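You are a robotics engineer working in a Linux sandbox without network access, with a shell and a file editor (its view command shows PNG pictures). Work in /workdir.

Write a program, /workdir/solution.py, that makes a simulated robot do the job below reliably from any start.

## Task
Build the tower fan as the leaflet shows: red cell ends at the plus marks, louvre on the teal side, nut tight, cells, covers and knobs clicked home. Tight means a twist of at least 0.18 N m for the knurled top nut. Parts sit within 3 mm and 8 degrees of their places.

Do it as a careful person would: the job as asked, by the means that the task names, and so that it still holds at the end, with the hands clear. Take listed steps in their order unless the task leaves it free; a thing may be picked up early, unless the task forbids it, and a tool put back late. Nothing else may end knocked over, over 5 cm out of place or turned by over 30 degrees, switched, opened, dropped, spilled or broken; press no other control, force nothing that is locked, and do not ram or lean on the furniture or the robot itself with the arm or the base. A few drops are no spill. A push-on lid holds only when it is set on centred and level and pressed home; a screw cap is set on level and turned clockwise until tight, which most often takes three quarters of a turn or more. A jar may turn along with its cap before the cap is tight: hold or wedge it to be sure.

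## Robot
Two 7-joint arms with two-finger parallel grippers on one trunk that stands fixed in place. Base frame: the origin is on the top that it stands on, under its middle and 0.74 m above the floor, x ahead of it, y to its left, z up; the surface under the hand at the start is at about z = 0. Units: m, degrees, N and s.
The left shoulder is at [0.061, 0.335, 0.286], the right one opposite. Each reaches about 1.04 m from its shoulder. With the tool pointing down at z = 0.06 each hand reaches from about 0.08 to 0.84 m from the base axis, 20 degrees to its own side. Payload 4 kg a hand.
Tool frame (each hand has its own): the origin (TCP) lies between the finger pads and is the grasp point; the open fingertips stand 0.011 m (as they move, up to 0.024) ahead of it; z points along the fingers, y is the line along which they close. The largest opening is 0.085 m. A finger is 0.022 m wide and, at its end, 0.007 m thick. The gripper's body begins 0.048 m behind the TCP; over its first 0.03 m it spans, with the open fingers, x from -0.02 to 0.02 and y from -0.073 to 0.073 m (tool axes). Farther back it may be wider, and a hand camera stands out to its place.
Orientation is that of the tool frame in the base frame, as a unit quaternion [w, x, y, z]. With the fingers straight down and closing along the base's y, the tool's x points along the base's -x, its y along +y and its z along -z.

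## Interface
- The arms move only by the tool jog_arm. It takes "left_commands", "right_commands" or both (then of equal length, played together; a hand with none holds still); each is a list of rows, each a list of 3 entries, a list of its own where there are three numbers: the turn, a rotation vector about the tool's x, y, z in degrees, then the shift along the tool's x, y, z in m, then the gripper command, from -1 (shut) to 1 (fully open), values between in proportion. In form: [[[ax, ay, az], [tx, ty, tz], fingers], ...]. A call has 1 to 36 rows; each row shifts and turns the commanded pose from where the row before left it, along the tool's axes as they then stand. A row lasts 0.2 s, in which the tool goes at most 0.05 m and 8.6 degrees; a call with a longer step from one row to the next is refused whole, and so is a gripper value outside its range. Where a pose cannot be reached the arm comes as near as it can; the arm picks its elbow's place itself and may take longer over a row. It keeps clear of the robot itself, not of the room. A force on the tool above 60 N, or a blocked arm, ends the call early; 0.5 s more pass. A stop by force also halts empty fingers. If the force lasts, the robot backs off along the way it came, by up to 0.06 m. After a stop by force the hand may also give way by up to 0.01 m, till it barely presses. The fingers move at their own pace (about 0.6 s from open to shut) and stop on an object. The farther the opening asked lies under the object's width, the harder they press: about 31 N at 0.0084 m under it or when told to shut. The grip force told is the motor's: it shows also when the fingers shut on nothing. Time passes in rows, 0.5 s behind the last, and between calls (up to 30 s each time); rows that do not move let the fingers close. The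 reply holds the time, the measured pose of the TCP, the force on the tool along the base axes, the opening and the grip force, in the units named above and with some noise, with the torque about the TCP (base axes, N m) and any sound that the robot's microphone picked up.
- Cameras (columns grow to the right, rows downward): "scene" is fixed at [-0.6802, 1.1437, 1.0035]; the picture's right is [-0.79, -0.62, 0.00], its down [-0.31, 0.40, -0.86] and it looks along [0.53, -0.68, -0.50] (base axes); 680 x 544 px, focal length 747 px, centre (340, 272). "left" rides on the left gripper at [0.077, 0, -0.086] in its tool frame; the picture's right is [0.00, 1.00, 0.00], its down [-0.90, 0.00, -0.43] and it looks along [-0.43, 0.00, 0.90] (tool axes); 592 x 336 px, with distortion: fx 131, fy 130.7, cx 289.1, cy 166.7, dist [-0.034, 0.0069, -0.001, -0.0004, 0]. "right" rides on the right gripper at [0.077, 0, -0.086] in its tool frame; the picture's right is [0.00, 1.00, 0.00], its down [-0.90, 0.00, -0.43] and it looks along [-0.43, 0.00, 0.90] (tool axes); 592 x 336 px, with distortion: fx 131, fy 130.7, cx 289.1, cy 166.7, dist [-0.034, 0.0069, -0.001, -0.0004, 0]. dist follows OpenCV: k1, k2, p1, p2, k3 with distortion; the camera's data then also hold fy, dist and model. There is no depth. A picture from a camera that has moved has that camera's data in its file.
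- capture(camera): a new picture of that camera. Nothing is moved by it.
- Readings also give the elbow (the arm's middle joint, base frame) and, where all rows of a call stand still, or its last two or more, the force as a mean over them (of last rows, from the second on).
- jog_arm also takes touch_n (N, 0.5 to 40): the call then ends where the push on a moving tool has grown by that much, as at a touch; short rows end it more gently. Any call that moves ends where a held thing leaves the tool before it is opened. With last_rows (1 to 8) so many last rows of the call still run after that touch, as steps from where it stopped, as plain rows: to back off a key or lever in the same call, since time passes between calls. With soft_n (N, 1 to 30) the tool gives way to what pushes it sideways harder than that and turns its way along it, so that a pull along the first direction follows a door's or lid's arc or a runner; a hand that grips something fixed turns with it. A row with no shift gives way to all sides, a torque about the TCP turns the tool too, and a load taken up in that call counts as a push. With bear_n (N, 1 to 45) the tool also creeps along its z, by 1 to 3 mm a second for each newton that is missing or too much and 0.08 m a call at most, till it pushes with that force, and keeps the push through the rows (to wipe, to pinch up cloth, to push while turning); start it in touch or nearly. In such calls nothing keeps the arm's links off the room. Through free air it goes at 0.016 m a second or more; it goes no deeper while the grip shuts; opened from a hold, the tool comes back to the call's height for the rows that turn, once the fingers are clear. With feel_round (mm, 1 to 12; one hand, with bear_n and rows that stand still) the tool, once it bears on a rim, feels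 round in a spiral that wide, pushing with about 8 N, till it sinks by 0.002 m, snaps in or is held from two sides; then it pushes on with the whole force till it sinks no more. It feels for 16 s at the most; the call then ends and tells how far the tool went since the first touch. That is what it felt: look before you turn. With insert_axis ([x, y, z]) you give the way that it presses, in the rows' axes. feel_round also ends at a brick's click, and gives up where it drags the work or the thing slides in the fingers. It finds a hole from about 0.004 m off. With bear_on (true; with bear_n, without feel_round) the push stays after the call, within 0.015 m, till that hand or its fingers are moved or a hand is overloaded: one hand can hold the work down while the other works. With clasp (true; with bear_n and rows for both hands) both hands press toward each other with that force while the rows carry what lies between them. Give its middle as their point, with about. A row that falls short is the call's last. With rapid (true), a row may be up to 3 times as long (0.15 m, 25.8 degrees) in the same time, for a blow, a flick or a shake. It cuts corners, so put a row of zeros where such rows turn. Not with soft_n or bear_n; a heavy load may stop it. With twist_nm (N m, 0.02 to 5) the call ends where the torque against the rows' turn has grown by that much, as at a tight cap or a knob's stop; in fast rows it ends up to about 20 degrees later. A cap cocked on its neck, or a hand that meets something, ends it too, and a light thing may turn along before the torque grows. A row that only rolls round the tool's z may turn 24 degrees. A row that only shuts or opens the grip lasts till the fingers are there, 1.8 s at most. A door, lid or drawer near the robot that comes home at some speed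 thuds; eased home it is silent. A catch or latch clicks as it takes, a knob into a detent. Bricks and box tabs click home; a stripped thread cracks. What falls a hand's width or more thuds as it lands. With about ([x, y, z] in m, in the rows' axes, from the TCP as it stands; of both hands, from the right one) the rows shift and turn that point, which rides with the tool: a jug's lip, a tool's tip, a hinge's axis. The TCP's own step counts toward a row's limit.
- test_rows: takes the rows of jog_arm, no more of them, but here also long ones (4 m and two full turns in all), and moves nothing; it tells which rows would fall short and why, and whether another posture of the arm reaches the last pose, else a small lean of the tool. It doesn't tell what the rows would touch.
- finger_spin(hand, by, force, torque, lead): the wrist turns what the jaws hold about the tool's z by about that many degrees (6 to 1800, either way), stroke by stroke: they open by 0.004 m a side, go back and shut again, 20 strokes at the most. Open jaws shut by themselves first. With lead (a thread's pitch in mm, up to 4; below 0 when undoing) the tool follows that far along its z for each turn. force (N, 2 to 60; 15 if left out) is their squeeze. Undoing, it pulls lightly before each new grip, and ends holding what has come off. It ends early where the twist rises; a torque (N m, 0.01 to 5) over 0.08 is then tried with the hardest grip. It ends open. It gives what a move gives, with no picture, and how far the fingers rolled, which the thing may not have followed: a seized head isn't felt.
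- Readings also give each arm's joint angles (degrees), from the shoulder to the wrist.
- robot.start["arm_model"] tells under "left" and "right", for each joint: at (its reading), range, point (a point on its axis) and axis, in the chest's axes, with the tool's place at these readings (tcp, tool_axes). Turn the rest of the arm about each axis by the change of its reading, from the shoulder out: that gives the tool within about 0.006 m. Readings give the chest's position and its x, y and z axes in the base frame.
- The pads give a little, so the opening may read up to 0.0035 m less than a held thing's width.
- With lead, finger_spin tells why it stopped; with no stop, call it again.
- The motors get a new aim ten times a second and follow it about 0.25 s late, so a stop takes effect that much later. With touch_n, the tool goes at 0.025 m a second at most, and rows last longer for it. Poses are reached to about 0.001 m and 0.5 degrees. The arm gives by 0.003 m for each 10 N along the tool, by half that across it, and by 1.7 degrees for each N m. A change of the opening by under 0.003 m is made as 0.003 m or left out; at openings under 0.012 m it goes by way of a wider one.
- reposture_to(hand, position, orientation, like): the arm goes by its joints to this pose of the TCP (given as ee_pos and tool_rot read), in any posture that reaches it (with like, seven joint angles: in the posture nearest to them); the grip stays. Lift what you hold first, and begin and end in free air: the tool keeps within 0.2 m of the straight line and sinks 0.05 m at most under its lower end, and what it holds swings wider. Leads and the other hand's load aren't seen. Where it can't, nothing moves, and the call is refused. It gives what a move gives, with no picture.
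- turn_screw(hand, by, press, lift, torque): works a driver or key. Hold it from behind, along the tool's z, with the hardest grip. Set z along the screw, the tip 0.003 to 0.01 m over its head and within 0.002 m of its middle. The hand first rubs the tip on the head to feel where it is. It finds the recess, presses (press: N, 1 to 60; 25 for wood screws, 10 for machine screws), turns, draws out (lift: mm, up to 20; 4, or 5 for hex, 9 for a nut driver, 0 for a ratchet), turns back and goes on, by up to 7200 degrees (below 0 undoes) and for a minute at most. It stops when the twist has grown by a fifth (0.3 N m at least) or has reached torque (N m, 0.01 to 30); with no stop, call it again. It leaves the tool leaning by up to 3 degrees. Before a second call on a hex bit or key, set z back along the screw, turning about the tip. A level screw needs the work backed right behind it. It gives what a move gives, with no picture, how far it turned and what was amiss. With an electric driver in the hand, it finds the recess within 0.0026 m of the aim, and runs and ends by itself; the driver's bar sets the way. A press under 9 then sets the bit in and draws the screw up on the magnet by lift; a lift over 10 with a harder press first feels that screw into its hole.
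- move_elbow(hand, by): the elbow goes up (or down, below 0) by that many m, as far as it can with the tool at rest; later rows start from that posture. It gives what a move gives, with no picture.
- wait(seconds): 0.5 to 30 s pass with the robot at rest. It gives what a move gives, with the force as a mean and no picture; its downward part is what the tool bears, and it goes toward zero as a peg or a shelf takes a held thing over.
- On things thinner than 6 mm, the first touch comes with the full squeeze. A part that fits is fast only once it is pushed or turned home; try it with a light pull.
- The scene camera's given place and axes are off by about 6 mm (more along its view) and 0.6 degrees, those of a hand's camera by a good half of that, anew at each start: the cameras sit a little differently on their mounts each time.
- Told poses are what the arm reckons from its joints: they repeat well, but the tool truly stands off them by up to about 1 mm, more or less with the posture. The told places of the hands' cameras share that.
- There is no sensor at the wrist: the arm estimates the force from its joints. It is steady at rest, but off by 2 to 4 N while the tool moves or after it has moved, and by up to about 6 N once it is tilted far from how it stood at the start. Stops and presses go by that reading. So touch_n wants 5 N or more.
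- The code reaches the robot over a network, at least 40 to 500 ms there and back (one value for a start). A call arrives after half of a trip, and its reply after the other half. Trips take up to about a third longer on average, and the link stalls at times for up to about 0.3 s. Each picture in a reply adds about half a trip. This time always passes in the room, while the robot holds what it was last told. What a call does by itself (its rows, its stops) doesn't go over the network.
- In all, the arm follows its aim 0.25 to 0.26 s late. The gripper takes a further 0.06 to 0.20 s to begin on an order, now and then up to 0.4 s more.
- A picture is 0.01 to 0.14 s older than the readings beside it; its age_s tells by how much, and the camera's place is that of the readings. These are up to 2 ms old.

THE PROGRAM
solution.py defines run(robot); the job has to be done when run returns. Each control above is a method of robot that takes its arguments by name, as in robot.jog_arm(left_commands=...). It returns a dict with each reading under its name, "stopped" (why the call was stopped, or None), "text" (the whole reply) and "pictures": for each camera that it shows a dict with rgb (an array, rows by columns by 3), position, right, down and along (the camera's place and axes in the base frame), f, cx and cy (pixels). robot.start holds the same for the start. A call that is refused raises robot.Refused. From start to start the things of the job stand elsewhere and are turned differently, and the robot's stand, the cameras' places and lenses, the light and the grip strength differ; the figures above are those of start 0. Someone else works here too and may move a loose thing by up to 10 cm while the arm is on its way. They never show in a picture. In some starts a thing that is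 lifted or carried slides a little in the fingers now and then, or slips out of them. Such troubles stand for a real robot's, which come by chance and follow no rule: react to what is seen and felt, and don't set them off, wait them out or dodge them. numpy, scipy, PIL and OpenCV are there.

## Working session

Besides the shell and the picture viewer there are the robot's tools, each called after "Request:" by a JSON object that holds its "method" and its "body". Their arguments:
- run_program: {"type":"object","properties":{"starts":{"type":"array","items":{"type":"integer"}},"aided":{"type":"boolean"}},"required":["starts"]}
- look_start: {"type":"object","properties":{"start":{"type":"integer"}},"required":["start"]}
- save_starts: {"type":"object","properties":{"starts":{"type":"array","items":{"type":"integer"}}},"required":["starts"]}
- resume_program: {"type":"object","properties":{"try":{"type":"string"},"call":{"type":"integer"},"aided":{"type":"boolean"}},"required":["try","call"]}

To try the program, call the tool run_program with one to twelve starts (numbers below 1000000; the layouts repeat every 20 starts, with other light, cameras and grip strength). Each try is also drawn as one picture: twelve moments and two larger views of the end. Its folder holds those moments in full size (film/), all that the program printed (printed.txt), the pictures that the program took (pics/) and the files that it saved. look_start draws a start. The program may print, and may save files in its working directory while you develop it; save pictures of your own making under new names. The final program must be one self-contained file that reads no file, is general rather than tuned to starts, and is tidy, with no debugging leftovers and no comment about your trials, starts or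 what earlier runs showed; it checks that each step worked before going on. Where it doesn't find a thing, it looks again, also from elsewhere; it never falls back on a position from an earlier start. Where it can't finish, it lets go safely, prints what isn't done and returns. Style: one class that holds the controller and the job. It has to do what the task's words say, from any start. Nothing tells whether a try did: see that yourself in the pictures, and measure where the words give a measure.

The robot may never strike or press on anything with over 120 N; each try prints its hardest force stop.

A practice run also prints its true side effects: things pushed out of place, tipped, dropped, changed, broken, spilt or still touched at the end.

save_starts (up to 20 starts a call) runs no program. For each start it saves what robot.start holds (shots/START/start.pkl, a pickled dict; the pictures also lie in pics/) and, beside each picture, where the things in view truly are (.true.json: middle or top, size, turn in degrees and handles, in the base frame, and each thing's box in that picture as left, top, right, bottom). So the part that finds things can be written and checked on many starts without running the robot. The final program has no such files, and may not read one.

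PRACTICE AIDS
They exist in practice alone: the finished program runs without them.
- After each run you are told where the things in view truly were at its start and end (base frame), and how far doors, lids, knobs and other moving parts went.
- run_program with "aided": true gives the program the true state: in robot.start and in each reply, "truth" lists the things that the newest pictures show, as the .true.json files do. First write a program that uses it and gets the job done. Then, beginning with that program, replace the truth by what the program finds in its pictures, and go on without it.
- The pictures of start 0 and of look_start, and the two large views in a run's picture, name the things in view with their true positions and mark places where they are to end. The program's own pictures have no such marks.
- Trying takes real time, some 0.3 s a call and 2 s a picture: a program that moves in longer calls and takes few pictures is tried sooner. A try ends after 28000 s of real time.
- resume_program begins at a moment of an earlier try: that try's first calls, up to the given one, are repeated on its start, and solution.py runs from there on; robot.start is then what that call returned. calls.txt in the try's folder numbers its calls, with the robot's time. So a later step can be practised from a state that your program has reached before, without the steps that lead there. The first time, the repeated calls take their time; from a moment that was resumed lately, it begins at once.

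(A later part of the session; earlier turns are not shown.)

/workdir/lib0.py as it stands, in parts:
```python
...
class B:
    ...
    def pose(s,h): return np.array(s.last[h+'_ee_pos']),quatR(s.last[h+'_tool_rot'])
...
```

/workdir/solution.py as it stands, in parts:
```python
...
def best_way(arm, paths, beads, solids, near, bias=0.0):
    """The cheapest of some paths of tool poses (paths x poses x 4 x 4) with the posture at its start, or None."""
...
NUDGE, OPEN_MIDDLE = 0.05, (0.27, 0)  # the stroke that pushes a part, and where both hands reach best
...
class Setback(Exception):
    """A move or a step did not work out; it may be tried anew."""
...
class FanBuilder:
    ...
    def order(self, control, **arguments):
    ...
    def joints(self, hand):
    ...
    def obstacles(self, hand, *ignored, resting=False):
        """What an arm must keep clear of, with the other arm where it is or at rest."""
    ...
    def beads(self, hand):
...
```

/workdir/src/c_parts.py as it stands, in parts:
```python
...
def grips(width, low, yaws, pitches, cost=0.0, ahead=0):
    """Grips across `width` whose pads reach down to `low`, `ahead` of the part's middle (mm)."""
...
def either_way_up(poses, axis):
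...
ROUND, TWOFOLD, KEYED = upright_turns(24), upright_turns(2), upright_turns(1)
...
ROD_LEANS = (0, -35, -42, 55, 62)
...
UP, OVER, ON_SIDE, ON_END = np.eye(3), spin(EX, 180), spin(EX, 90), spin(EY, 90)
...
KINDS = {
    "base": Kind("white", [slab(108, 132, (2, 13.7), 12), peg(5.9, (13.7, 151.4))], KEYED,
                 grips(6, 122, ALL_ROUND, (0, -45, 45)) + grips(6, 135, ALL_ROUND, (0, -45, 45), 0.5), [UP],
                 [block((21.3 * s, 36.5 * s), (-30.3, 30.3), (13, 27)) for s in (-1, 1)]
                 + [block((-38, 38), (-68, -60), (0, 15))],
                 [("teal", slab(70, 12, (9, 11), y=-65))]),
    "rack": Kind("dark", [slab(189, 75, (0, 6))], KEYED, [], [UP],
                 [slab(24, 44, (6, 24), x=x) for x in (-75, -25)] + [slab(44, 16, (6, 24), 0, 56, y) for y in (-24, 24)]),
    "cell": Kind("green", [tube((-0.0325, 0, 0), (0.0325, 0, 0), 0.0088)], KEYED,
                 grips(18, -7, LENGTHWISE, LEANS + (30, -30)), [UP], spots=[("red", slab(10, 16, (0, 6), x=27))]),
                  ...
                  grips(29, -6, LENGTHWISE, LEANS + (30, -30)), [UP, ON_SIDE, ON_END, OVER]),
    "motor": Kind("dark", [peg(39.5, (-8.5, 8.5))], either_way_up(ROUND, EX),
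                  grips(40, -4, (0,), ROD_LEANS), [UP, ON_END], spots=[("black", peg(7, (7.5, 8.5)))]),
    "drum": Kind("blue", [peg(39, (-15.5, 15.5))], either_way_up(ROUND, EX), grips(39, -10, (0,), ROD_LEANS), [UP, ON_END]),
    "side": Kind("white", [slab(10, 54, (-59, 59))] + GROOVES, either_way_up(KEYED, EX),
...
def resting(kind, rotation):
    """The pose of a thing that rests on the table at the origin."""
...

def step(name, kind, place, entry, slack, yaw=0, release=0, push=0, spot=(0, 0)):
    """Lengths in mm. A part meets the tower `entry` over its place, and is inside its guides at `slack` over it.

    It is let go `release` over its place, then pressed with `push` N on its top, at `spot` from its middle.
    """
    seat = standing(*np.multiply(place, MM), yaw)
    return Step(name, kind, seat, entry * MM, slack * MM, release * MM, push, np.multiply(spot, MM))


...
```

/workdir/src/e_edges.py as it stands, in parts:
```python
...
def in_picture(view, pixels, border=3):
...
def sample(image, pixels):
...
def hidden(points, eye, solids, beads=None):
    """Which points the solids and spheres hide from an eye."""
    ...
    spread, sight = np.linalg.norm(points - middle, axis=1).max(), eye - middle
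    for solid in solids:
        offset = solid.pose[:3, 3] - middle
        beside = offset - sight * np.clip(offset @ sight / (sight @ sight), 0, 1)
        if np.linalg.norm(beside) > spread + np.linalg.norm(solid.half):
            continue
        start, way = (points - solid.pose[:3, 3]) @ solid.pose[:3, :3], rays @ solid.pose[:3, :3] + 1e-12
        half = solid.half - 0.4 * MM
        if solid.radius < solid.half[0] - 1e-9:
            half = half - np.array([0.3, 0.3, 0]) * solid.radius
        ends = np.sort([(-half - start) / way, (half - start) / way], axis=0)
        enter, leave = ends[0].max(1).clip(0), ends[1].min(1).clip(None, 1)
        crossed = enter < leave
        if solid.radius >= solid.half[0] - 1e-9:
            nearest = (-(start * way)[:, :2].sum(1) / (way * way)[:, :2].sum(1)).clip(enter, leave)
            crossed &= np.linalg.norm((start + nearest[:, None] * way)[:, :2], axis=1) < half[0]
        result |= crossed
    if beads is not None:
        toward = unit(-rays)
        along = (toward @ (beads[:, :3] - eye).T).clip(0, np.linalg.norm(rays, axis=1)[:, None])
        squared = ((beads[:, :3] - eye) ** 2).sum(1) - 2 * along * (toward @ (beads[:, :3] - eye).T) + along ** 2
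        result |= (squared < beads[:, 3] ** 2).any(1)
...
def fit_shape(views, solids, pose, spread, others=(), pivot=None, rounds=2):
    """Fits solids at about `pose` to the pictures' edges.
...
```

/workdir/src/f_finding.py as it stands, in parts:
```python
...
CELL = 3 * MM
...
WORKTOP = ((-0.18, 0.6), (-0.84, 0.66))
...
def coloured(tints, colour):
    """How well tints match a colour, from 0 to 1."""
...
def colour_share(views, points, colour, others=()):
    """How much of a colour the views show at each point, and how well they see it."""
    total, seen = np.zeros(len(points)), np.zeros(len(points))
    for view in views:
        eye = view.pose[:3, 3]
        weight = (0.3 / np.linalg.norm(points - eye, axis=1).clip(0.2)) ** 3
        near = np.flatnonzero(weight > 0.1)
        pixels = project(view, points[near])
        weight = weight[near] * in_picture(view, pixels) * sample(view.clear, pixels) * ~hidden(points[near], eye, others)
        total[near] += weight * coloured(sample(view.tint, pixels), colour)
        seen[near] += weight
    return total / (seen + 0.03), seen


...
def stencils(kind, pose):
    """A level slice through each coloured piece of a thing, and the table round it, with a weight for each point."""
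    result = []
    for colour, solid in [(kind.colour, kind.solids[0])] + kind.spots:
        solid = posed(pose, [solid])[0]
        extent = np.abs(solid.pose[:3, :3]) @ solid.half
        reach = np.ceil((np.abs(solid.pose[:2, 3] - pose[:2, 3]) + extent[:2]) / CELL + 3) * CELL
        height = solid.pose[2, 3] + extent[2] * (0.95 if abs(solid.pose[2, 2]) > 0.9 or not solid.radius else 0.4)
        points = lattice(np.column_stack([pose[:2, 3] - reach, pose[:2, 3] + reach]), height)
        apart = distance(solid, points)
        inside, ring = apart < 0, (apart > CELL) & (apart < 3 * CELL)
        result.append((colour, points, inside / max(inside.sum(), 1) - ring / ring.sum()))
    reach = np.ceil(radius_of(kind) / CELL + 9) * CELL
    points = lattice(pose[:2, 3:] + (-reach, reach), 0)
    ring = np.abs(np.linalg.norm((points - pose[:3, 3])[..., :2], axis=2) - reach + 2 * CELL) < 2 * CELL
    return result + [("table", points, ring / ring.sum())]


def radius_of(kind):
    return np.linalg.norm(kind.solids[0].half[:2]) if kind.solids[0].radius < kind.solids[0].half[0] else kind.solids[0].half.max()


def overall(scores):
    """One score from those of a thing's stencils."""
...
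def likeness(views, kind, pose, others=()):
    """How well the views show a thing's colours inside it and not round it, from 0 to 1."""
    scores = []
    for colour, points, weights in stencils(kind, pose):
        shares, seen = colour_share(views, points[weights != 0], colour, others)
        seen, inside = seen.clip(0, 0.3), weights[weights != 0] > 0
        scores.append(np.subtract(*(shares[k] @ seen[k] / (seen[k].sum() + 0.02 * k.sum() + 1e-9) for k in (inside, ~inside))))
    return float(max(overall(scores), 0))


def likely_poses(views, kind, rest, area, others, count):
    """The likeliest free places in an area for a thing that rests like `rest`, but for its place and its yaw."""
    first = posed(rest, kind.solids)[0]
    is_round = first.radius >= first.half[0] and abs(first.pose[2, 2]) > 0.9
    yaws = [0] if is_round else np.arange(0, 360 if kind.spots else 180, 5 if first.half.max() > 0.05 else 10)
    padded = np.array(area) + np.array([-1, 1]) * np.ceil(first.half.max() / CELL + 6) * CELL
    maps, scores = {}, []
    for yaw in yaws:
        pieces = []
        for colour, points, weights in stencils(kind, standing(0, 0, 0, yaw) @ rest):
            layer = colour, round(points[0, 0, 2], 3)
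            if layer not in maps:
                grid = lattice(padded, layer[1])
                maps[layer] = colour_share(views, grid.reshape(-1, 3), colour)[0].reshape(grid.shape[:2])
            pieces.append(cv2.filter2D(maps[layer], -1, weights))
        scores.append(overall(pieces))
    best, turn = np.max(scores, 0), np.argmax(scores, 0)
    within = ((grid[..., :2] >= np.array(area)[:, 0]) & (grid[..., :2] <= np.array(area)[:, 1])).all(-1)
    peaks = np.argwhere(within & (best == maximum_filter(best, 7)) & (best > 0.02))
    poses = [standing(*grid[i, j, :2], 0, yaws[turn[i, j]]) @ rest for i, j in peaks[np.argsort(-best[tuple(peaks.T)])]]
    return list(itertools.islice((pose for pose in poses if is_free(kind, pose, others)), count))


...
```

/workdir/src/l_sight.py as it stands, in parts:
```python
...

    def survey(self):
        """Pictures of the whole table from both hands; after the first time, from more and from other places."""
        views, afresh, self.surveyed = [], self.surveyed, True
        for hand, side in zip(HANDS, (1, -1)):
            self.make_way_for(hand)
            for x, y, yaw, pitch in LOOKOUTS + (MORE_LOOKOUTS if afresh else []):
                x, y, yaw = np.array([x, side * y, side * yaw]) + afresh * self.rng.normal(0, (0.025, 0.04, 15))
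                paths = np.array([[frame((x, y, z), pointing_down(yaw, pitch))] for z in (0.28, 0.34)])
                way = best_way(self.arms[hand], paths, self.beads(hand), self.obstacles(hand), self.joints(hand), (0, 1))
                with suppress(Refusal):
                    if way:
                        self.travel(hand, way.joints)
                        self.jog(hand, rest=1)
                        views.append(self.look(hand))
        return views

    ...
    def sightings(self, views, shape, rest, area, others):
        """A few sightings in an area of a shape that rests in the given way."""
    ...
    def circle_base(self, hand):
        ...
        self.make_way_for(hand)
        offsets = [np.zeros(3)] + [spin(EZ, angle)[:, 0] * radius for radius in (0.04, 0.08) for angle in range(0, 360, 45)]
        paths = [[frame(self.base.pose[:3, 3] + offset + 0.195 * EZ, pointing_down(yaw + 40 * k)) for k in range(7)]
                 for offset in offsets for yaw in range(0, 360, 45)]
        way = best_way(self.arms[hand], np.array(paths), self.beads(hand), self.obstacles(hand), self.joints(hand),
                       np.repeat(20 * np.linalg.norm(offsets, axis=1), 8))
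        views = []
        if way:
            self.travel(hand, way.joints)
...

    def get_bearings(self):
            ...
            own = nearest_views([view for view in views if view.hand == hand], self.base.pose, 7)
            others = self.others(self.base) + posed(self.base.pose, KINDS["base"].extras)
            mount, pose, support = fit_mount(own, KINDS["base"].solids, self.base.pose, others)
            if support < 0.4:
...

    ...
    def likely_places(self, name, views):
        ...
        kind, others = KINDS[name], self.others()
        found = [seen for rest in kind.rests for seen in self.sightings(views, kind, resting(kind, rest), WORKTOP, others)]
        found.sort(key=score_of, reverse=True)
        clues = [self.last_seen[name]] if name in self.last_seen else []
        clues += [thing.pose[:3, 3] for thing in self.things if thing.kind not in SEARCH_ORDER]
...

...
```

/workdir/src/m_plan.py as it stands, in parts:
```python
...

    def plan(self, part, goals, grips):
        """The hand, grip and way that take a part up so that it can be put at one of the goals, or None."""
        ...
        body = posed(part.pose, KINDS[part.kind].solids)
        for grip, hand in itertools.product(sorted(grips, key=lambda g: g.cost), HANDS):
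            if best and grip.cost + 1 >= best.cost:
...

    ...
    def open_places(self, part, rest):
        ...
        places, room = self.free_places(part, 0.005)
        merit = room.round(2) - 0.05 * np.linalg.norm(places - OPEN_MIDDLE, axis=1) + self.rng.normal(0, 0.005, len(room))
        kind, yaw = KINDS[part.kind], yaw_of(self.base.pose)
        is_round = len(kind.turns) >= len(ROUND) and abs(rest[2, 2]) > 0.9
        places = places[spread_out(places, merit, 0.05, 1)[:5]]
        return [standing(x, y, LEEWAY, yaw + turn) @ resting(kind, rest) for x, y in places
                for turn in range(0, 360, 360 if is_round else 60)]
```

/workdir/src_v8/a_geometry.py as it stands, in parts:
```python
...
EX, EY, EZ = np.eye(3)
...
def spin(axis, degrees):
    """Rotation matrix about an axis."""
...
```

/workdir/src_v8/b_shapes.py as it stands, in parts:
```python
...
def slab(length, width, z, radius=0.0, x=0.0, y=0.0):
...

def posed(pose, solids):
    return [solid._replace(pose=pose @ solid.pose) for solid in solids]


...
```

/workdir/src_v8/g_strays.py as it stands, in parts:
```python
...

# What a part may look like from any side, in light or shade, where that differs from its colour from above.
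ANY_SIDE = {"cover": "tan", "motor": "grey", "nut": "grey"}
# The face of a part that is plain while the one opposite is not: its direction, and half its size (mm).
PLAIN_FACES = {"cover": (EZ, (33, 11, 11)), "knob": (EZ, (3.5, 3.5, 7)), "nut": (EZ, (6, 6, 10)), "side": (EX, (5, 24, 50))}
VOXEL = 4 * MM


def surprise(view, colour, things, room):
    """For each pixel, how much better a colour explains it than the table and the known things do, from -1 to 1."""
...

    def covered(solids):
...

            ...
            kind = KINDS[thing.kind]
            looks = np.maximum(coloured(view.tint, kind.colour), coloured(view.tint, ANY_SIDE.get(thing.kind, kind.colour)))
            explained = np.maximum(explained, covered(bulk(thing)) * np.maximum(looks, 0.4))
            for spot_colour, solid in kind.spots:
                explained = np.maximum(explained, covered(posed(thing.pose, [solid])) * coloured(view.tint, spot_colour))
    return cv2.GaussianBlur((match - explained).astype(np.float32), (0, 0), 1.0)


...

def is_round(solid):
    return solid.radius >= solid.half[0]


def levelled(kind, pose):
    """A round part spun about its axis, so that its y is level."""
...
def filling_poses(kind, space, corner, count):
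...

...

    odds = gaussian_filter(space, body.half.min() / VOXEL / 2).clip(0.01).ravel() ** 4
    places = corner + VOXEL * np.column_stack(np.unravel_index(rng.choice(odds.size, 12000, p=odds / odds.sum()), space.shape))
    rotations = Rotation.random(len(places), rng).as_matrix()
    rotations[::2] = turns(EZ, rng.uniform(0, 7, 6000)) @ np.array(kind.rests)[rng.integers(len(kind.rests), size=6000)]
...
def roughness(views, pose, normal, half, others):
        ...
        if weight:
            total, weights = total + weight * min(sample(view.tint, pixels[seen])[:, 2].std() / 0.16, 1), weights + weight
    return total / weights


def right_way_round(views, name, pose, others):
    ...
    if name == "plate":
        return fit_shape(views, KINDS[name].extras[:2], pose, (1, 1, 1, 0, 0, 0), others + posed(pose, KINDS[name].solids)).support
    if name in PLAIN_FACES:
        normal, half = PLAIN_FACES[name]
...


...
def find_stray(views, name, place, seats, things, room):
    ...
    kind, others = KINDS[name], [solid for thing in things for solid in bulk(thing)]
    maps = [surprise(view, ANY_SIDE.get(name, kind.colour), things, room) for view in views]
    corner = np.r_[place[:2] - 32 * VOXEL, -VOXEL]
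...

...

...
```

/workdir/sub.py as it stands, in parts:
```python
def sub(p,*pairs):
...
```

```bash
cd /workdir && python - <<'E'
from sub import sub
s=open('src/a_geometry.py').read()
s='''"""Builds the tower fan.

The hand cameras find each thing by its colours and fit its known shape to the pictures' edges. Every part is then
taken up, lined up over the base by sight, lowered by feel and pressed or screwed home, in the leaflet's order.
After a setback the table is looked at afresh and the step is tried again.
"""
'''+s.rstrip('\n')+'\n'
open('src/a_geometry.py','w').write(s)
sub('src/c_parts.py',
('''                 [slab(24, 44, (6, 24), x=x) for x in (-75, -25)] + [slab(44, 16, (6, 24), 0, 56, y) for y in (-24, 24)]),''',
'''                 [slab(24, 44, (6, 24), x=x) for x in (-75, -25)]
                 + [slab(44, 16, (6, 24), x=56, y=y) for y in (-24, 24)]),'''),
('''either_way_up(ROUND, EX), grips(39, -10, (0,), ROD_LEANS), [UP, ON_END]),''','''either_way_up(ROUND, EX),
                 grips(39, -10, (0,), ROD_LEANS), [UP, ON_END]),'''))
sub('src/b_shapes.py',
('''def posed(pose, solids):''','''def is_round(solid):
    return solid.radius >= solid.half[0] - 1e-9


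def posed(pose, solids):'''))
sub('src/e_edges.py',
('''        if solid.radius < solid.half[0] - 1e-9:''','''        if not is_round(solid):'''),
('''        if solid.radius >= solid.half[0] - 1e-9:''','''        if is_round(solid):'''))
sub('src/f_finding.py',
('''        weight = weight[near] * in_picture(view, pixels) * sample(view.clear, pixels) * ~hidden(points[near], eye, others)
''','''        in_sight = in_picture(view, pixels) & ~hidden(points[near], eye, others)
        weight = weight[near] * in_sight * sample(view.clear, pixels)
'''),
('''def radius_of(kind):
    return np.linalg.norm(kind.solids[0].half[:2]) if kind.solids[0].radius < kind.solids[0].half[0] else kind.solids[0].half.max()


''',''),
('''    reach = np.ceil(radius_of(kind) / CELL + 9) * CELL
''','''    body = kind.solids[0]
    reach = np.ceil((body.half.max() if is_round(body) else np.linalg.norm(body.half[:2])) / CELL + 9) * CELL
'''),
('''        scores.append(np.subtract(*(shares[k] @ seen[k] / (seen[k].sum() + 0.02 * k.sum() + 1e-9) for k in (inside, ~inside))))
''','''        within, around = (shares[k] @ seen[k] / (seen[k].sum() + 0.02 * k.sum() + 1e-9) for k in (inside, ~inside))
        scores.append(within - around)
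'''),
('''    is_round = first.radius >= first.half[0] and abs(first.pose[2, 2]) > 0.9
    yaws = [0] if is_round else np.arange(0, 360 if kind.spots else 180, 5 if first.half.max() > 0.05 else 10)
''','''    is_disc = is_round(first) and abs(first.pose[2, 2]) > 0.9
    yaws = [0] if is_disc else np.arange(0, 360 if kind.spots else 180, 5 if first.half.max() > 0.05 else 10)
'''))
sub('src/g_strays.py',
('''def is_round(solid):
    return solid.radius >= solid.half[0]


''',''),
('''"knob": (EZ, (3.5, 3.5, 7)), "nut": (EZ, (6, 6, 10)), "side": (EX, (5, 24, 50))}''','''"knob": (EZ, (3.5, 3.5, 7)), "nut": (EZ, (6, 6, 10)),
               "side": (EX, (5, 24, 50))}'''),
('''            looks = np.maximum(coloured(view.tint, kind.colour), coloured(view.tint, ANY_SIDE.get(thing.kind, kind.colour)))
''','''            looks = np.maximum(coloured(view.tint, kind.colour), coloured(view.tint, colour_all_round(thing.kind)))
'''),
('''            for spot_colour, solid in kind.spots:
                explained = np.maximum(explained, covered(posed(thing.pose, [solid])) * coloured(view.tint, spot_colour))
''','''            for mark, solid in kind.spots:
                explained = np.maximum(explained, covered(posed(thing.pose, [solid])) * coloured(view.tint, mark))
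'''),
('''# What a part may look like from any side, in light or shade, where that differs from its colour from above.
ANY_SIDE = {"cover": "tan", "motor": "grey", "nut": "grey"}
''',''),
('''def surprise(view''','''def colour_all_round(name):
    """What a thing may look like from any side, in light or in shade."""
    return {"cover": "tan", "motor": "grey", "nut": "grey"}.get(name, KINDS[name].colour)


def surprise(view'''),
('ANY_SIDE.get(name, kind.colour)','colour_all_round(name)'),
('''    places = corner + VOXEL * np.column_stack(np.unravel_index(rng.choice(odds.size, 12000, p=odds / odds.sum()), space.shape))
''','''    drawn = rng.choice(odds.size, 12000, p=odds / odds.sum())
    places = corner + VOXEL * np.column_stack(np.unravel_index(drawn, space.shape))
'''),
('''            total, weights = total + weight * min(sample(view.tint, pixels[seen])[:, 2].std() / 0.16, 1), weights + weight
''','''            total += weight * min(sample(view.tint, pixels[seen])[:, 2].std() / 0.16, 1)
            weights += weight
'''),
('''        return fit_shape(views, KINDS[name].extras[:2], pose, (1, 1, 1, 0, 0, 0), others + posed(pose, KINDS[name].solids)).support
''','''        pins, body = KINDS[name].extras[:2], posed(pose, KINDS[name].solids)
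        return fit_shape(views, pins, pose, (1, 1, 1, 0, 0, 0), others + body).support
'''))
sub('src/l_sight.py',
('''                way = best_way(self.arms[hand], paths, self.beads(hand), self.obstacles(hand), self.joints(hand), (0, 1))
''','''                way = self.free_way(hand, paths, (0, 1))
'''),
('''        offsets = [np.zeros(3)] + [spin(EZ, angle)[:, 0] * radius for radius in (0.04, 0.08) for angle in range(0, 360, 45)]
''','''        offsets = [np.zeros(3)] + [spin(EZ, yaw) @ EX * radius for radius in (0.04, 0.08) for yaw in range(0, 360, 45)]
'''),
('''        way = best_way(self.arms[hand], np.array(paths), self.beads(hand), self.obstacles(hand), self.joints(hand),
                       np.repeat(20 * np.linalg.norm(offsets, axis=1), 8))
        views = []
''','''        way, views = self.free_way(hand, paths, np.repeat(20 * np.linalg.norm(offsets, axis=1), 8)), []
'''),
('''    def survey(self):''','''    def free_way(self, hand, paths, costs):
        return best_way(self.arms[hand], paths, self.beads(hand), self.obstacles(hand), self.joints(hand), costs)

    def survey(self):'''),
('''            others = self.others(self.base) + posed(self.base.pose, KINDS["base"].extras)
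''','''            if len(own) < 2:
                raise Setback(f"the {hand} camera does not show the base")
            others = self.others(self.base) + posed(self.base.pose, KINDS["base"].extras)
'''),
('''        found = [seen for rest in kind.rests for seen in self.sightings(views, kind, resting(kind, rest), WORKTOP, others)]
''','''        found = [seen for rest in kind.rests
                 for seen in self.sightings(views, kind, resting(kind, rest), WORKTOP, others)]
'''))
sub('src/m_plan.py',
('''        merit = room.round(2) - 0.05 * np.linalg.norm(places - OPEN_MIDDLE, axis=1) + self.rng.normal(0, 0.005, len(room))
''','''        merit = self.rng.normal(room.round(2), 0.005) - 0.05 * np.linalg.norm(places - OPEN_MIDDLE, axis=1)
'''),
('''        is_round = len(kind.turns)''','''        is_disc = len(kind.turns)'''),('360 if is_round else 60','360 if is_disc else 60'))
E
./build.sh; python lint.py; grep -n -B2 -A2 -Pzo '\n\n\n\n.*\n' solution.py | head; grep -n "resting" solution.py | head -30
```

```text
once: ['run']
2197 lines 
427:def resting(kind, rotation):
1241:    return [standing(*pose[:2, 3], max(under, default=0), heading + turn) @ resting(kind, rest) for rest in kind.rests
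1312:        height = self.pose[2, 3] - resting(KINDS[self.kind], UP)[2, 3]
1409:    def obstacles(self, hand, *ignored, resting=False):
1413:        solids += arm_solids(self.arms[other], self.rests[other] if resting else self.joints(other))
1575:                    seen = self.search(views, KINDS[kind], resting(KINDS[kind], UP), WORKTOP, self.others())
1644:                 for seen in self.sightings(views, kind, resting(kind, rest), WORKTOP, others)]
1683:                                   self.obstacles(hand, resting=True) + [unknown], self.joints(hand), costs)
1767:        solids = {hand: self.obstacles(hand, part, resting=True) for hand in HANDS}
1782:        solids = {hand: self.obstacles(hand, *passing, resting=True) for hand in HANDS}
1807:        return [standing(x, y, LEEWAY, yaw + turn) @ resting(kind, rest) for x, y in places
1846:                                   self.obstacles(hand, part, resting=True), self.joints(hand), costs)
1889:                            self.obstacles(hand, resting=True), self.joints(hand))
1906:        goal = shifted(resting(KINDS[part.kind], goal[:3, :3]), goal[:3, 3] * (1, 1, 0))
```

```bash
cd /workdir && sed -i 's/resting=True/at_rest=True/g; s/resting=False/at_rest=False/; s/if resting else/if at_rest else/' src/*.py && sed -i -E 's/^def step\(/def make_step(/; s/^    step\("/    make_step("/' src/c_parts.py && sed -i 's/def plan(self, part, goals, grips):/def plan(self, part, goals, choice):/; s/sorted(grips, key=lambda g: g.cost)/sorted(choice, key=lambda g: g.cost)/' src/m_plan.py && ./build.sh && python lint.py && ./dev.sh full && rm -rf runs/020_* && cp -r src src_v9
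```

```text
once: ['run']
2197 lines 
```

Request:
{"method": "run_program", "body": {"starts": [173,174,175,176,177,178,179,180,181,182,183,184], "aided": true}}

```text
start 173: the program ran to its end; ended at 1306 s after 564 calls; force stops 0; side effects: none; picture: runs/032_start173/film.png
truly, at the start (base frame, m): tower base middle [0.25, -0.214, 0.076], turned 101.0 degrees; ring motor middle [0.182, -0.333, 0.009], turned 170.0 degrees; top plate middle [0.389, -0.289, 0.011], turned -170.0 degrees; impeller drum middle [0.403, -0.206, 0.016], turned -9.0 degrees; impeller drum middle [0.393, -0.131, 0.016], turned 162.0 degrees; impeller drum middle [0.311, 0.024, 0.016], turned 107.0 degrees; grooved side middle [0.328, -0.402, 0.065], turned 91.0 degrees; grooved side middle [0.329, -0.452, 0.065], turned -89.0 degrees; slatted louvre middle [0.309, -0.533, 0.065], turned -89.0 degrees; intake mesh middle [0.357, -0.533, 0.065], turned -89.0 degrees; knurled top nut middle [0.188, -0.507, 0.01], turned 144.0 degrees; tower cell middle [0.091, -0.063, 0.009], turned -150.0 degrees; cell cover middle [0.194, 0.036, 0.011], turned -30.0 degrees; fluted knob middle [0.118, -0.553, 0.007], turned -61.0 degrees; tower cell middle [0.312, -0.088, 0.009], turned 73.0 degrees; cell cover middle [0.342, 0.14, 0.011], turned 13.0 degrees
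truly, at the end (base frame, m): tower base middle [0.251, -0.214, 0.076], turned 101.0 degrees; top plate middle [0.251, -0.214, 0.137], turned -78.0 degrees; impeller drum middle [0.251, -0.214, 0.048], turned 103.0 degrees; grooved side middle [0.257, -0.243, 0.073], turned -79.0 degrees; grooved side middle [0.246, -0.186, 0.073], turned 101.0 degrees; slatted louvre middle [0.273, -0.21, 0.073], turned -79.0 degrees; intake mesh middle [0.229, -0.219, 0.073], turned 101.0 degrees; knurled top nut middle [0.251, -0.214, 0.15], turned 127.0 degrees; cell cover middle [0.296, -0.205, 0.025], turned 101.0 degrees; fluted knob middle [0.246, -0.189, 0.147], turned 101.0 degrees; cell cover middle [0.206, -0.223, 0.025], turned -79.0 degrees; fluted knob middle [0.256, -0.24, 0.147], turned -177.0 degrees; slotted block middle [0.329, -0.477, 0.012], turned -89.0 degrees; carton of louvres middle [0.593, -0.525, 0.085], turned -89.0 degrees; carton of trim rings middle [0.599, 0.555, 0.055], turned -88.0 degrees

start 174: the program ran to its end; ended at 1395 s after 606 calls; force stops 0; side effects: none; picture: runs/032_start174/film.png
truly, at the start (base frame, m): tower base middle [0.212, -0.212, 0.076], turned 175.0 degrees; ring motor middle [0.023, 0.23, 0.009], turned 164.0 degrees; top plate middle [0.21, -0.563, 0.011], turned 27.0 degrees; impeller drum middle [0.092, 0.038, 0.016], turned 31.0 degrees; impeller drum middle [0.099, 0.127, 0.016], turned 21.0 degrees; impeller drum middle [0.346, 0.093, 0.016], turned -172.0 degrees; grooved side middle [0.205, -0.328, 0.065], turned 75.0 degrees; grooved side middle [0.192, -0.376, 0.065], turned -105.0 degrees; slatted louvre middle [0.151, -0.449, 0.065], turned -105.0 degrees; intake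 mesh middle [0.197, -0.461, 0.065], turned -105.0 degrees; knurled top nut middle [-0.046, -0.318, 0.01], turned -15.0 degrees; tower cell middle [-0.038, 0.093, 0.009], turned -96.0 degrees; cell cover middle [0.197, 0.025, 0.011], turned -171.0 degrees; fluted knob middle [-0.097, -0.448, 0.007], turned 11.0 degrees; tower cell middle [0.214, -0.057, 0.009], turned -167.0 degrees; cell cover middle [0.177, 0.2, 0.011], turned 159.0 degrees
truly, at the end (base frame, m): tower base middle [0.212, -0.213, 0.076], turned 175.0 degrees; top plate middle [0.212, -0.213, 0.137], turned -5.0 degrees; grooved side middle [0.241, -0.216, 0.073], turned -5.0 degrees; grooved side middle [0.184, -0.21, 0.073], turned 175.0 degrees; slatted louvre middle [0.214, -0.19, 0.073], turned -5.0 degrees; intake mesh middle [0.21, -0.235, 0.073], turned -5.0 degrees; knurled top nut middle [0.212, -0.213, 0.15], turned 100.0 degrees; cell cover middle [0.216, -0.167, 0.025], turned -5.0 degrees; fluted knob middle [0.238, -0.216, 0.147], turned 126.0 degrees; cell cover middle [0.208, -0.259, 0.025], turned 175.0 degrees; fluted knob middle [0.187, -0.211, 0.147], turned 112.0 degrees; carton of louvres middle [0.493, -0.425, 0.085], turned -89.0 degrees; carton of drums middle [0.493, 0.425, 0.055], turned -92.0 degrees; carton of covers middle [0.499, -0.615, 0.055], turned -88.0 degrees; carton of trim rings middle [0.499, 0.655, 0.055], turned -88.0 degrees; slotted block middle [0.186, -0.4, 0.012], turned -105.0 degrees

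start 175: the program ran to its end; ended at 1387 s after 627 calls; force stops 0; side effects: none; picture: runs/032_start175/film.png
truly, at the start (base frame, m): tower base middle [0.202, -0.027, 0.076], turned -96.0 degrees; ring motor middle [0.261, 0.423, 0.009], turned -168.0 degrees; top plate middle [0.059, -0.452, 0.011], turned 85.0 degrees; impeller drum middle [0.066, 0.14, 0.016], turned -33.0 degrees; impeller drum middle [0.42, 0.093, 0.016], turned 82.0 degrees; impeller drum middle [0.342, 0.344, 0.016], turned 164.0 degrees; grooved side middle [0.312, -0.171, 0.065], turned 120.0 degrees; grooved side middle [0.337, -0.215, 0.065], turned -60.0 degrees; slatted louvre middle [0.358, -0.296, 0.065], turned -60.0 degrees; intake mesh middle [0.4, -0.272, 0.065], turned -60.0 degrees; knurled top nut middle [0.234, -0.214, 0.01], turned -102.0 degrees; tower cell middle [0.332, 0.11, 0.009], turned 8.0 degrees; cell cover middle [0.224, 0.199, 0.011], turned -19.0 degrees; fluted knob middle [0.259, -0.388, 0.007], turned 55.0 degrees; tower cell middle [0.311, 0.177, 0.009], turned -79.0 degrees; cell cover middle [0.196, 0.328, 0.011], turned -107.0 degrees
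truly, at the end (base frame, m): tower base middle [0.202, -0.027, 0.076], turned -96.0 degrees; top plate middle [0.202, -0.028, 0.137], turned -96.0 degrees; grooved side middle [0.205, 0.001, 0.073], turned 84.0 degrees; grooved side middle [0.199, -0.056, 0.073], turned -96.0 degrees; slatted louvre middle [0.18, -0.025, 0.073], turned 84.0 degrees; intake mesh middle [0.224, -0.03, 0.073], turned 84.0 degrees; knurled top nut middle [0.202, -0.027, 0.15], turned -133.0 degrees; cell cover middle [0.156, -0.022, 0.025], turned 84.0 degrees; fluted knob middle [0.199, -0.054, 0.147], turned 153.0 degrees; cell cover middle [0.248, -0.032, 0.025], turned 84.0 degrees; fluted knob middle [0.204, -0.002, 0.147], turned -47.0 degrees; carton of drums middle [0.593, 0.525, 0.055], turned -92.0 degrees; carton of covers middle [0.599, -0.515, 0.055], turned -88.0 degrees; carton of louvres middle [0.593, -0.325, 0.085], turned -89.0 degrees

start 176: the program ran to its end; ended at 1849 s after 838 calls; force stops 0; side effects: none; picture: runs/032_start176/film.png
truly, at the start (base frame, m): tower base middle [0.19, -0.077, 0.076], turned 86.0 degrees; ring motor middle [0.342, 0.161, 0.009], turned -9.0 degrees; top plate middle [0.347, -0.214, 0.011], turned 72.0 degrees; impeller drum middle [0.19, 0.056, 0.016], turned 38.0 degrees; impeller drum middle [0.367, 0.066, 0.016], turned -89.0 degrees; impeller drum middle [0.085, 0.147, 0.016], turned 177.0 degrees; grooved side middle [0.383, -0.336, 0.065], turned 68.0 degrees; grooved side middle [0.364, -0.383, 0.065], turned -112.0 degrees; slatted louvre middle [0.313, -0.449, 0.065], turned -112.0 degrees; intake mesh middle [0.358, -0.468, 0.065], turned -112.0 degrees; knurled top nut middle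 [-0.031, -0.326, 0.01], turned -33.0 degrees; tower cell middle [0.198, 0.131, 0.009], turned -15.0 degrees; cell cover middle [0.201, 0.208, 0.011], turned 121.0 degrees; fluted knob middle [0.137, -0.33, 0.007], turned -130.0 degrees; tower cell middle [0.315, -0.019, 0.009], turned 103.0 degrees; cell cover middle [0.371, 0.291, 0.011], turned -97.0 degrees
truly, at the end (base frame, m): tower base middle [0.191, -0.076, 0.076], turned 86.0 degrees; ring motor middle [0.191, -0.076, 0.023], turned -59.0 degrees; top plate middle [0.191, -0.076, 0.137], turned 86.0 degrees; impeller drum middle [0.191, -0.076, 0.048], turned 48.0 degrees; grooved side middle [0.193, -0.047, 0.073], turned 86.0 degrees; grooved side middle [0.188, -0.105, 0.073], turned -94.0 degrees; slatted louvre middle [0.213, -0.078, 0.073], turned -94.0 degrees; intake mesh middle [0.168, -0.075, 0.073], turned -94.0 degrees; knurled top nut middle [0.191, -0.076, 0.15], turned 26.0 degrees; cell cover middle [0.237, -0.08, 0.025], turned -94.0 degrees; fluted knob middle [0.189, -0.102, 0.147], turned -56.0 degrees; cell cover middle [0.145, -0.073, 0.025], turned 85.0 degrees; fluted knob middle [0.193, -0.051, 0.147], turned 24.0 degrees; slotted block middle [0.354, -0.406, 0.012], turned -112.0 degrees; carton of louvres middle [0.593, -0.425, 0.085], turned -89.0 degrees; carton of drums middle [0.593, 0.425, 0.055], turned -92.0 degrees

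start 177: the program ran to its end; ended at 1356 s after 549 calls; force stops 0; side effects: none; picture: runs/032_start177/film.png
truly, at the start (base frame, m): tower base middle [0.378, -0.202, 0.076], turned -17.0 degrees; ring motor middle [0.264, -0.091, 0.009], turned 166.0 degrees; top plate middle [0.382, -0.52, 0.011], turned 32.0 degrees; impeller drum middle [0.219, 0.168, 0.016], turned 43.0 degrees; impeller drum middle [0.351, 0.019, 0.016], turned -164.0 degrees; impeller drum middle [0.129, -0.024, 0.016], turned -151.0 degrees; grooved side middle [0.275, -0.428, 0.065], turned 85.0 degrees; grooved side middle [0.27, -0.478, 0.065], turned -95.0 degrees; slatted louvre middle [0.242, -0.556, 0.065], turned -95.0 degrees; intake mesh middle [0.289, -0.561, 0.065], turned -95.0 degrees; knurled top nut middle [0.132, -0.469, 0.01], turned -17.0 degrees; tower cell middle [0.203, -0.217, 0.009], turned -42.0 degrees; cell cover middle [0.122, 0.128, 0.011], turned -72.0 degrees; fluted knob middle [0.077, -0.449, 0.007], turned -66.0 degrees; tower cell middle [0.206, 0.002, 0.009], turned -60.0 degrees; cell cover middle [0.282, 0.092, 0.011], turned 91.0 degrees
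truly, at the end (base frame, m): tower base middle [0.373, -0.204, 0.076], turned -23.0 degrees; top plate middle [0.373, -0.204, 0.137], turned 157.0 degrees; grooved side middle [0.347, -0.193, 0.073], turned 157.0 degrees; grooved side middle [0.4, -0.216, 0.073], turned -23.0 degrees; slatted louvre middle [0.365, -0.225, 0.073], turned -23.0 degrees; intake mesh middle [0.382, -0.184, 0.073], turned -23.0 degrees; knurled top nut middle [0.373, -0.204, 0.15], turned -39.0 degrees; cell cover middle [0.391, -0.162, 0.025], turned 157.0 degrees; fluted knob middle [0.349, -0.194, 0.147], turned -13.0 degrees; cell cover middle [0.356, -0.247, 0.025], turned -23.0 degrees; fluted knob middle [0.397, -0.214, 0.147], turned -13.0 degrees; slotted block middle [0.268, -0.502, 0.012], turned -95.0 degrees; carton of louvres middle [0.593, -0.525, 0.085], turned -89.0 degrees; carton of trim rings middle [0.599, 0.555, 0.055], turned -88.0 degrees

start 178: the program ran to its end; ended at 1567 s after 707 calls; force stops 0; side effects: none; picture: runs/032_start178/film.png
truly, at the start (base frame, m): tower base middle [0.205, -0.132, 0.076], turned 73.0 degrees; ring motor middle [0.347, 0.386, 0.009], turned -77.0 degrees; top plate middle [0.373, -0.151, 0.011], turned -40.0 degrees; impeller drum middle [0.434, 0.135, 0.016], turned 135.0 degrees; impeller drum middle [0.246, 0.262, 0.016], turned -176.0 degrees; impeller drum middle [0.393, 0.041, 0.016], turned -81.0 degrees; grooved side middle [0.418, -0.302, 0.065], turned 87.0 degrees; grooved side middle [0.415, -0.352, 0.065], turned -93.0 degrees; slatted louvre middle [0.389, -0.432, 0.065], turned -93.0 degrees; intake mesh middle [0.437, -0.435, 0.065], turned -93.0 degrees; knurled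 top nut middle [0.286, -0.309, 0.01], turned 67.0 degrees; tower cell middle [0.173, 0.173, 0.009], turned 12.0 degrees; cell cover middle [0.14, 0.268, 0.011], turned -75.0 degrees; fluted knob middle [0.149, -0.334, 0.007], turned 31.0 degrees; tower cell middle [0.304, 0.105, 0.009], turned -82.0 degrees; cell cover middle [0.354, 0.205, 0.011], turned -120.0 degrees
truly, at the end (base frame, m): tower base middle [0.207, -0.131, 0.076], turned 73.0 degrees; top plate middle [0.206, -0.131, 0.137], turned -107.0 degrees; grooved side middle [0.215, -0.103, 0.073], turned 73.0 degrees; grooved side middle [0.199, -0.159, 0.073], turned -107.0 degrees; slatted louvre middle [0.229, -0.137, 0.073], turned -107.0 degrees; knurled top nut middle [0.207, -0.131, 0.15], turned 26.0 degrees; cell cover middle [0.163, -0.118, 0.025], turned 73.0 degrees; fluted knob middle [0.214, -0.107, 0.147], turned -105.0 degrees; cell cover middle [0.251, -0.144, 0.025], turned 73.0 degrees; fluted knob middle [0.199, -0.156, 0.147], turned 57.0 degrees; carton of louvres middle [0.593, -0.425, 0.085], turned -89.0 degrees; slotted block middle [0.413, -0.377, 0.012], turned -93.0 degrees; carton of drums middle [0.593, 0.425, 0.055], turned -92.0 degrees

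start 179: the program ran to its end; ended at 1238 s after 563 calls; force stops 0; side effects: none; picture: runs/032_start179/film.png
truly, at the start (base frame, m): tower base middle [0.25, -0.161, 0.076], turned -1.0 degrees; ring motor middle [0.385, -0.048, 0.009], turned 99.0 degrees; top plate middle [0.226, -0.314, 0.011], turned 94.0 degrees; impeller drum middle [0.347, 0.17, 0.016], turned -169.0 degrees; impeller drum middle [0.418, 0.135, 0.016], turned 54.0 degrees; impeller drum middle [0.382, 0.25, 0.016], turned 9.0 degrees; grooved side middle [0.385, -0.353, 0.065], turned 102.0 degrees; grooved side middle [0.396, -0.402, 0.065], turned -78.0 degrees; slatted louvre middle [0.392, -0.486, 0.065], turned -78.0 degrees; intake mesh middle [0.439, -0.476, 0.065], turned -78.0 degrees; knurled top nut middle [0.174, -0.44, 0.01], turned 60.0 degrees; tower cell middle [0.113, -0.005, 0.009], turned 21.0 degrees; cell cover middle [0.148, 0.143, 0.011], turned -7.0 degrees; tower cell middle [0.314, 0.026, 0.009], turned 23.0 degrees; cell cover middle [0.231, 0.159, 0.011], turned -108.0 degrees; fluted knob middle [0.319, -0.495, 0.007], turned -76.0 degrees
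truly, at the end (base frame, m): tower base middle [0.25, -0.161, 0.076], turned -1.0 degrees; top plate middle [0.25, -0.161, 0.137], turned 178.0 degrees; grooved side middle [0.221, -0.161, 0.073], turned 179.0 degrees; grooved side middle [0.279, -0.162, 0.073], turned -1.0 degrees; slatted louvre middle [0.25, -0.184, 0.073], turned -1.0 degrees; intake mesh middle [0.25, -0.139, 0.073], turned -1.0 degrees; knurled top nut middle [0.25, -0.161, 0.15], turned 78.0 degrees; cell cover middle [0.249, -0.207, 0.025], turned -2.0 degrees; fluted knob middle [0.224, -0.16, 0.147], turned -9.0 degrees; cell cover middle [0.251, -0.115, 0.025], turned 179.0 degrees; fluted knob middle [0.276, -0.162, 0.147], turned -32.0 degrees; slotted block middle [0.401, -0.426, 0.012], turned -78.0 degrees; carton of louvres middle [0.593, -0.425, 0.085], turned -89.0 degrees; carton of drums middle [0.593, 0.425, 0.055], turned -92.0 degrees

start 180: the program ran to its end; ended at 1380 s after 580 calls; force stops 0; side effects: none; picture: runs/032_start180/film.png
truly, at the start (base frame, m): tower base middle [0.22, -0.071, 0.076], turned -7.0 degrees; ring motor middle [0.385, 0.344, 0.009], turned -140.0 degrees; top plate middle [0.217, -0.279, 0.011], turned 166.0 degrees; impeller drum middle [0.277, 0.064, 0.016], turned -124.0 degrees; impeller drum middle [0.063, 0.144, 0.016], turned -135.0 degrees; impeller drum middle [-0.006, 0.133, 0.016], turned 167.0 degrees; grooved side middle [0.37, -0.24, 0.065], turned 73.0 degrees; grooved side middle [0.356, -0.287, 0.065], turned -107.0 degrees; slatted louvre middle [0.312, -0.359, 0.065], turned -107.0 degrees; intake mesh middle [0.358, -0.373, 0.065], turned -107.0 degrees; knurled top nut middle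 [-0.033, -0.267, 0.01], turned 121.0 degrees; tower cell middle [0.175, 0.058, 0.009], turned 162.0 degrees; cell cover middle [0.146, 0.205, 0.011], turned -108.0 degrees; fluted knob middle [-0.048, -0.35, 0.007], turned 39.0 degrees; tower cell middle [0.279, 0.227, 0.009], turned -133.0 degrees; cell cover middle [0.195, 0.339, 0.011], turned -65.0 degrees
truly, at the end (base frame, m): tower base middle [0.218, -0.07, 0.076], turned -4.0 degrees; top plate middle [0.218, -0.069, 0.137], turned 176.0 degrees; grooved side middle [0.189, -0.068, 0.073], turned 176.0 degrees; grooved side middle [0.248, -0.072, 0.073], turned -4.0 degrees; slatted louvre middle [0.217, -0.092, 0.073], turned -4.0 degrees; knurled top nut middle [0.218, -0.07, 0.15], turned -92.0 degrees; cell cover middle [0.222, -0.024, 0.025], turned -4.0 degrees; fluted knob middle [0.193, -0.068, 0.147], turned 80.0 degrees; cell cover middle [0.215, -0.116, 0.025], turned -3.0 degrees; fluted knob middle [0.244, -0.071, 0.147], turned 18.0 degrees; carton of covers middle [0.549, -0.515, 0.055], turned -88.0 degrees; carton of drums middle [0.543, 0.525, 0.055], turned -92.0 degrees; carton of louvres middle [0.543, -0.325, 0.085], turned -89.0 degrees; carton of ring motors middle [0.549, 0.335, 0.07], turned -91.0 degrees; slotted block middle [0.348, -0.311, 0.012], turned -107.0 degrees

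start 181: the program ran to its end; ended at 1484 s after 635 calls; force stops 0; side effects: none; picture: runs/032_start181/film.png
truly, at the start (base frame, m): tower base middle [0.074, -0.168, 0.076], turned -153.0 degrees; ring motor middle [0.324, -0.15, 0.009], turned -136.0 degrees; top plate middle [0.325, -0.528, 0.011], turned 105.0 degrees; impeller drum middle [0.24, -0.17, 0.016], turned 32.0 degrees; impeller drum middle [0.08, -0.027, 0.016], turned -89.0 degrees; impeller drum middle [0.35, 0.228, 0.016], turned 168.0 degrees; grooved side middle [0.333, -0.268, 0.065], turned 77.0 degrees; grooved side middle [0.321, -0.317, 0.065], turned -103.0 degrees; slatted louvre middle [0.282, -0.391, 0.065], turned -103.0 degrees; intake mesh middle [0.328, -0.402, 0.065], turned -103.0 degrees; knurled top nut middle [0.216, -0.273, 0.01], turned -161.0 degrees; tower cell middle [0.143, 0.027, 0.009], turned 124.0 degrees; cell cover middle [0.141, 0.159, 0.011], turned -16.0 degrees; tower cell middle [0.327, 0.101, 0.009], turned 76.0 degrees; cell cover middle [0.243, 0.302, 0.011], turned -68.0 degrees; fluted knob middle [0.177, -0.506, 0.007], turned -78.0 degrees
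truly, at the end (base frame, m): tower base middle [0.075, -0.169, 0.076], turned -154.0 degrees; top plate middle [0.075, -0.169, 0.137], turned -154.0 degrees; grooved side middle [0.101, -0.156, 0.073], turned 26.0 degrees; grooved side middle [0.049, -0.181, 0.073], turned -154.0 degrees; slatted louvre middle [0.065, -0.149, 0.073], turned 26.0 degrees; intake mesh middle [0.085, -0.189, 0.073], turned 26.0 degrees; knurled top nut middle [0.075, -0.169, 0.15], turned 108.0 degrees; cell cover middle [0.055, -0.127, 0.025], turned 26.0 degrees; fluted knob middle [0.099, -0.157, 0.147], turned -144.0 degrees; cell cover middle [0.095, -0.21, 0.025], turned 26.0 degrees; fluted knob middle [0.052, -0.18, 0.147], turned -23.0 degrees; carton of louvres middle [0.543, -0.375, 0.085], turned -89.0 degrees; carton of drums middle [0.543, 0.475, 0.055], turned -92.0 degrees; carton of covers middle [0.549, -0.565, 0.055], turned -88.0 degrees; slotted block middle [0.315, -0.341, 0.012], turned -103.0 degrees

start 182: the program ran to its end; ended at 1464 s after 575 calls; force stops 0; side effects: none; picture: runs/032_start182/film.png
truly, at the start (base frame, m): tower base middle [0.28, -0.201, 0.076], turned -179.0 degrees; ring motor middle [0.347, 0.082, 0.009], turned -107.0 degrees; top plate middle [0.286, -0.341, 0.011], turned -177.0 degrees; impeller drum middle [0.418, -0.123, 0.016], turned 129.0 degrees; impeller drum middle [0.336, 0.152, 0.016], turned 174.0 degrees; impeller drum middle [0.404, 0.004, 0.016], turned -105.0 degrees; grooved side middle [0.273, -0.442, 0.065], turned 104.0 degrees; grooved side middle [0.286, -0.49, 0.065], turned -76.0 degrees; slatted louvre middle [0.285, -0.574, 0.065], turned -76.0 degrees; intake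 mesh middle [0.332, -0.562, 0.065], turned -76.0 degrees; knurled top nut middle [0.127, -0.495, 0.01], turned 22.0 degrees; tower cell middle [0.154, -0.014, 0.009], turned 137.0 degrees; cell cover middle [0.061, 0.112, 0.011], turned -98.0 degrees; fluted knob middle [0.195, -0.609, 0.007], turned 85.0 degrees; tower cell middle [0.251, 0.039, 0.009], turned 89.0 degrees; cell cover middle [0.177, 0.16, 0.011], turned 72.0 degrees
truly, at the end (base frame, m): tower base middle [0.28, -0.2, 0.076], turned -179.0 degrees; top plate middle [0.28, -0.201, 0.137], turned -179.0 degrees; impeller drum middle [0.281, -0.2, 0.112], turned 114.0 degrees; impeller drum middle [0.281, -0.2, 0.048], turned 160.0 degrees; impeller drum middle [0.281, -0.2, 0.08], turned 31.0 degrees; grooved side middle [0.251, -0.2, 0.073], turned -179.0 degrees; grooved side middle [0.309, -0.199, 0.073], turned 1.0 degrees; slatted louvre middle [0.28, -0.177, 0.073], turned 1.0 degrees; intake mesh middle [0.28, -0.223, 0.073], turned 1.0 degrees; knurled top nut middle [0.28, -0.2, 0.15], turned 119.0 degrees; cell cover middle [0.281, -0.246, 0.025], turned -179.0 degrees; fluted knob middle [0.254, -0.201, 0.147], turned 115.0 degrees; cell cover middle [0.279, -0.154, 0.025], turned 1.0 degrees; fluted knob middle [0.306, -0.2, 0.147], turned -104.0 degrees; slotted block middle [0.292, -0.514, 0.012], turned -76.0 degrees; carton of louvres middle [0.593, -0.525, 0.085], turned -89.0 degrees

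start 183: the program ran to its end; ended at 1286 s after 576 calls; force stops 0; side effects: none; picture: runs/032_start183/film.png
truly, at the start (base frame, m): tower base middle [0.333, -0.246, 0.076], turned 179.0 degrees; ring motor middle [0.353, -0.04, 0.009], turned -158.0 degrees; top plate middle [0.18, -0.319, 0.011], turned 9.0 degrees; impeller drum middle [0.213, -0.221, 0.016], turned 39.0 degrees; impeller drum middle [0.26, 0.084, 0.016], turned 115.0 degrees; impeller drum middle [0.126, -0.078, 0.016], turned -84.0 degrees; grooved side middle [0.31, -0.367, 0.065], turned 108.0 degrees; grooved side middle [0.326, -0.415, 0.065], turned -72.0 degrees; slatted louvre middle [0.331, -0.498, 0.065], turned -72.0 degrees; intake mesh middle [0.377, -0.483, 0.065], turned -72.0 degrees; knurled top nut middle [0.15, -0.469, 0.01], turned -52.0 degrees; tower cell middle [0.272, -0.066, 0.009], turned 5.0 degrees; cell cover middle [0.105, 0.128, 0.011], turned 114.0 degrees; fluted knob middle [0.209, -0.581, 0.007], turned -178.0 degrees; tower cell middle [0.219, 0.032, 0.009], turned 178.0 degrees; cell cover middle [0.351, 0.172, 0.011], turned 97.0 degrees
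truly, at the end (base frame, m): tower base middle [0.331, -0.224, 0.076], turned -180.0 degrees; top plate middle [0.331, -0.224, 0.137], turned 0.0 degrees; grooved side middle [0.36, -0.224, 0.073], turned 0.0 degrees; grooved side middle [0.302, -0.224, 0.073], turned -180.0 degrees; slatted louvre middle [0.331, -0.201, 0.073], turned 1.0 degrees; intake mesh middle [0.331, -0.246, 0.073], turned 1.0 degrees; knurled top nut middle [0.331, -0.224, 0.15], turned -22.0 degrees; cell cover middle [0.331, -0.27, 0.025], turned 0.0 degrees; fluted knob middle [0.305, -0.224, 0.147], turned -150.0 degrees; cell cover middle [0.331, -0.178, 0.025], turned 0.0 degrees; fluted knob middle [0.357, -0.224, 0.147], turned -120.0 degrees; slotted block middle [0.334, -0.438, 0.012], turned -72.0 degrees; carton of louvres middle [0.593, -0.525, 0.085], turned -89.0 degrees; carton of trim rings middle [0.599, 0.555, 0.055], turned -88.0 degrees

start 184: the program ran to its end; ended at 1325 s after 565 calls; force stops 0; side effects: none; picture: runs/032_start184/film.png
truly, at the start (base frame, m): tower base middle [0.217, -0.185, 0.076], turned 169.0 degrees; ring motor middle [0.367, -0.19, 0.009], turned -141.0 degrees; top plate middle [0.074, -0.567, 0.011], turned -121.0 degrees; impeller drum middle [0.342, 0.206, 0.016], turned -101.0 degrees; impeller drum middle [0.215, 0.324, 0.016], turned -114.0 degrees; impeller drum middle [0.421, 0.381, 0.016], turned -134.0 degrees; grooved side middle [0.35, -0.328, 0.065], turned 119.0 degrees; grooved side middle [0.374, -0.372, 0.065], turned -61.0 degrees; slatted louvre middle [0.394, -0.453, 0.065], turned -61.0 degrees; intake mesh middle [0.436, -0.43, 0.065], turned -61.0 degrees; knurled top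 nut middle [0.122, -0.382, 0.01], turned -11.0 degrees; tower cell middle [0.035, 0.111, 0.009], turned -144.0 degrees; cell cover middle [0.282, 0.109, 0.011], turned -105.0 degrees; fluted knob middle [0.18, -0.45, 0.007], turned -158.0 degrees; tower cell middle [0.244, -0.007, 0.009], turned -99.0 degrees; cell cover middle [0.2, 0.193, 0.011], turned -52.0 degrees
truly, at the end (base frame, m): tower base middle [0.218, -0.185, 0.076], turned 169.0 degrees; top plate middle [0.218, -0.185, 0.137], turned -11.0 degrees; grooved side middle [0.19, -0.18, 0.073], turned 169.0 degrees; grooved side middle [0.246, -0.191, 0.073], turned -11.0 degrees; slatted louvre middle [0.223, -0.163, 0.073], turned -11.0 degrees; intake mesh middle [0.214, -0.207, 0.073], turned 169.0 degrees; knurled top nut middle [0.218, -0.185, 0.15], turned -91.0 degrees; cell cover middle [0.209, -0.23, 0.025], turned 169.0 degrees; fluted knob middle [0.243, -0.19, 0.147], turned -126.0 degrees; cell cover middle [0.227, -0.14, 0.025], turned -11.0 degrees; fluted knob middle [0.192, -0.18, 0.147], turned -180.0 degrees; slotted block middle [0.386, -0.394, 0.012], turned -61.0 degrees; carton of louvres middle [0.593, -0.425, 0.085], turned -89.0 degrees; carton of drums middle [0.593, 0.425, 0.055], turned -92.0 degrees
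```

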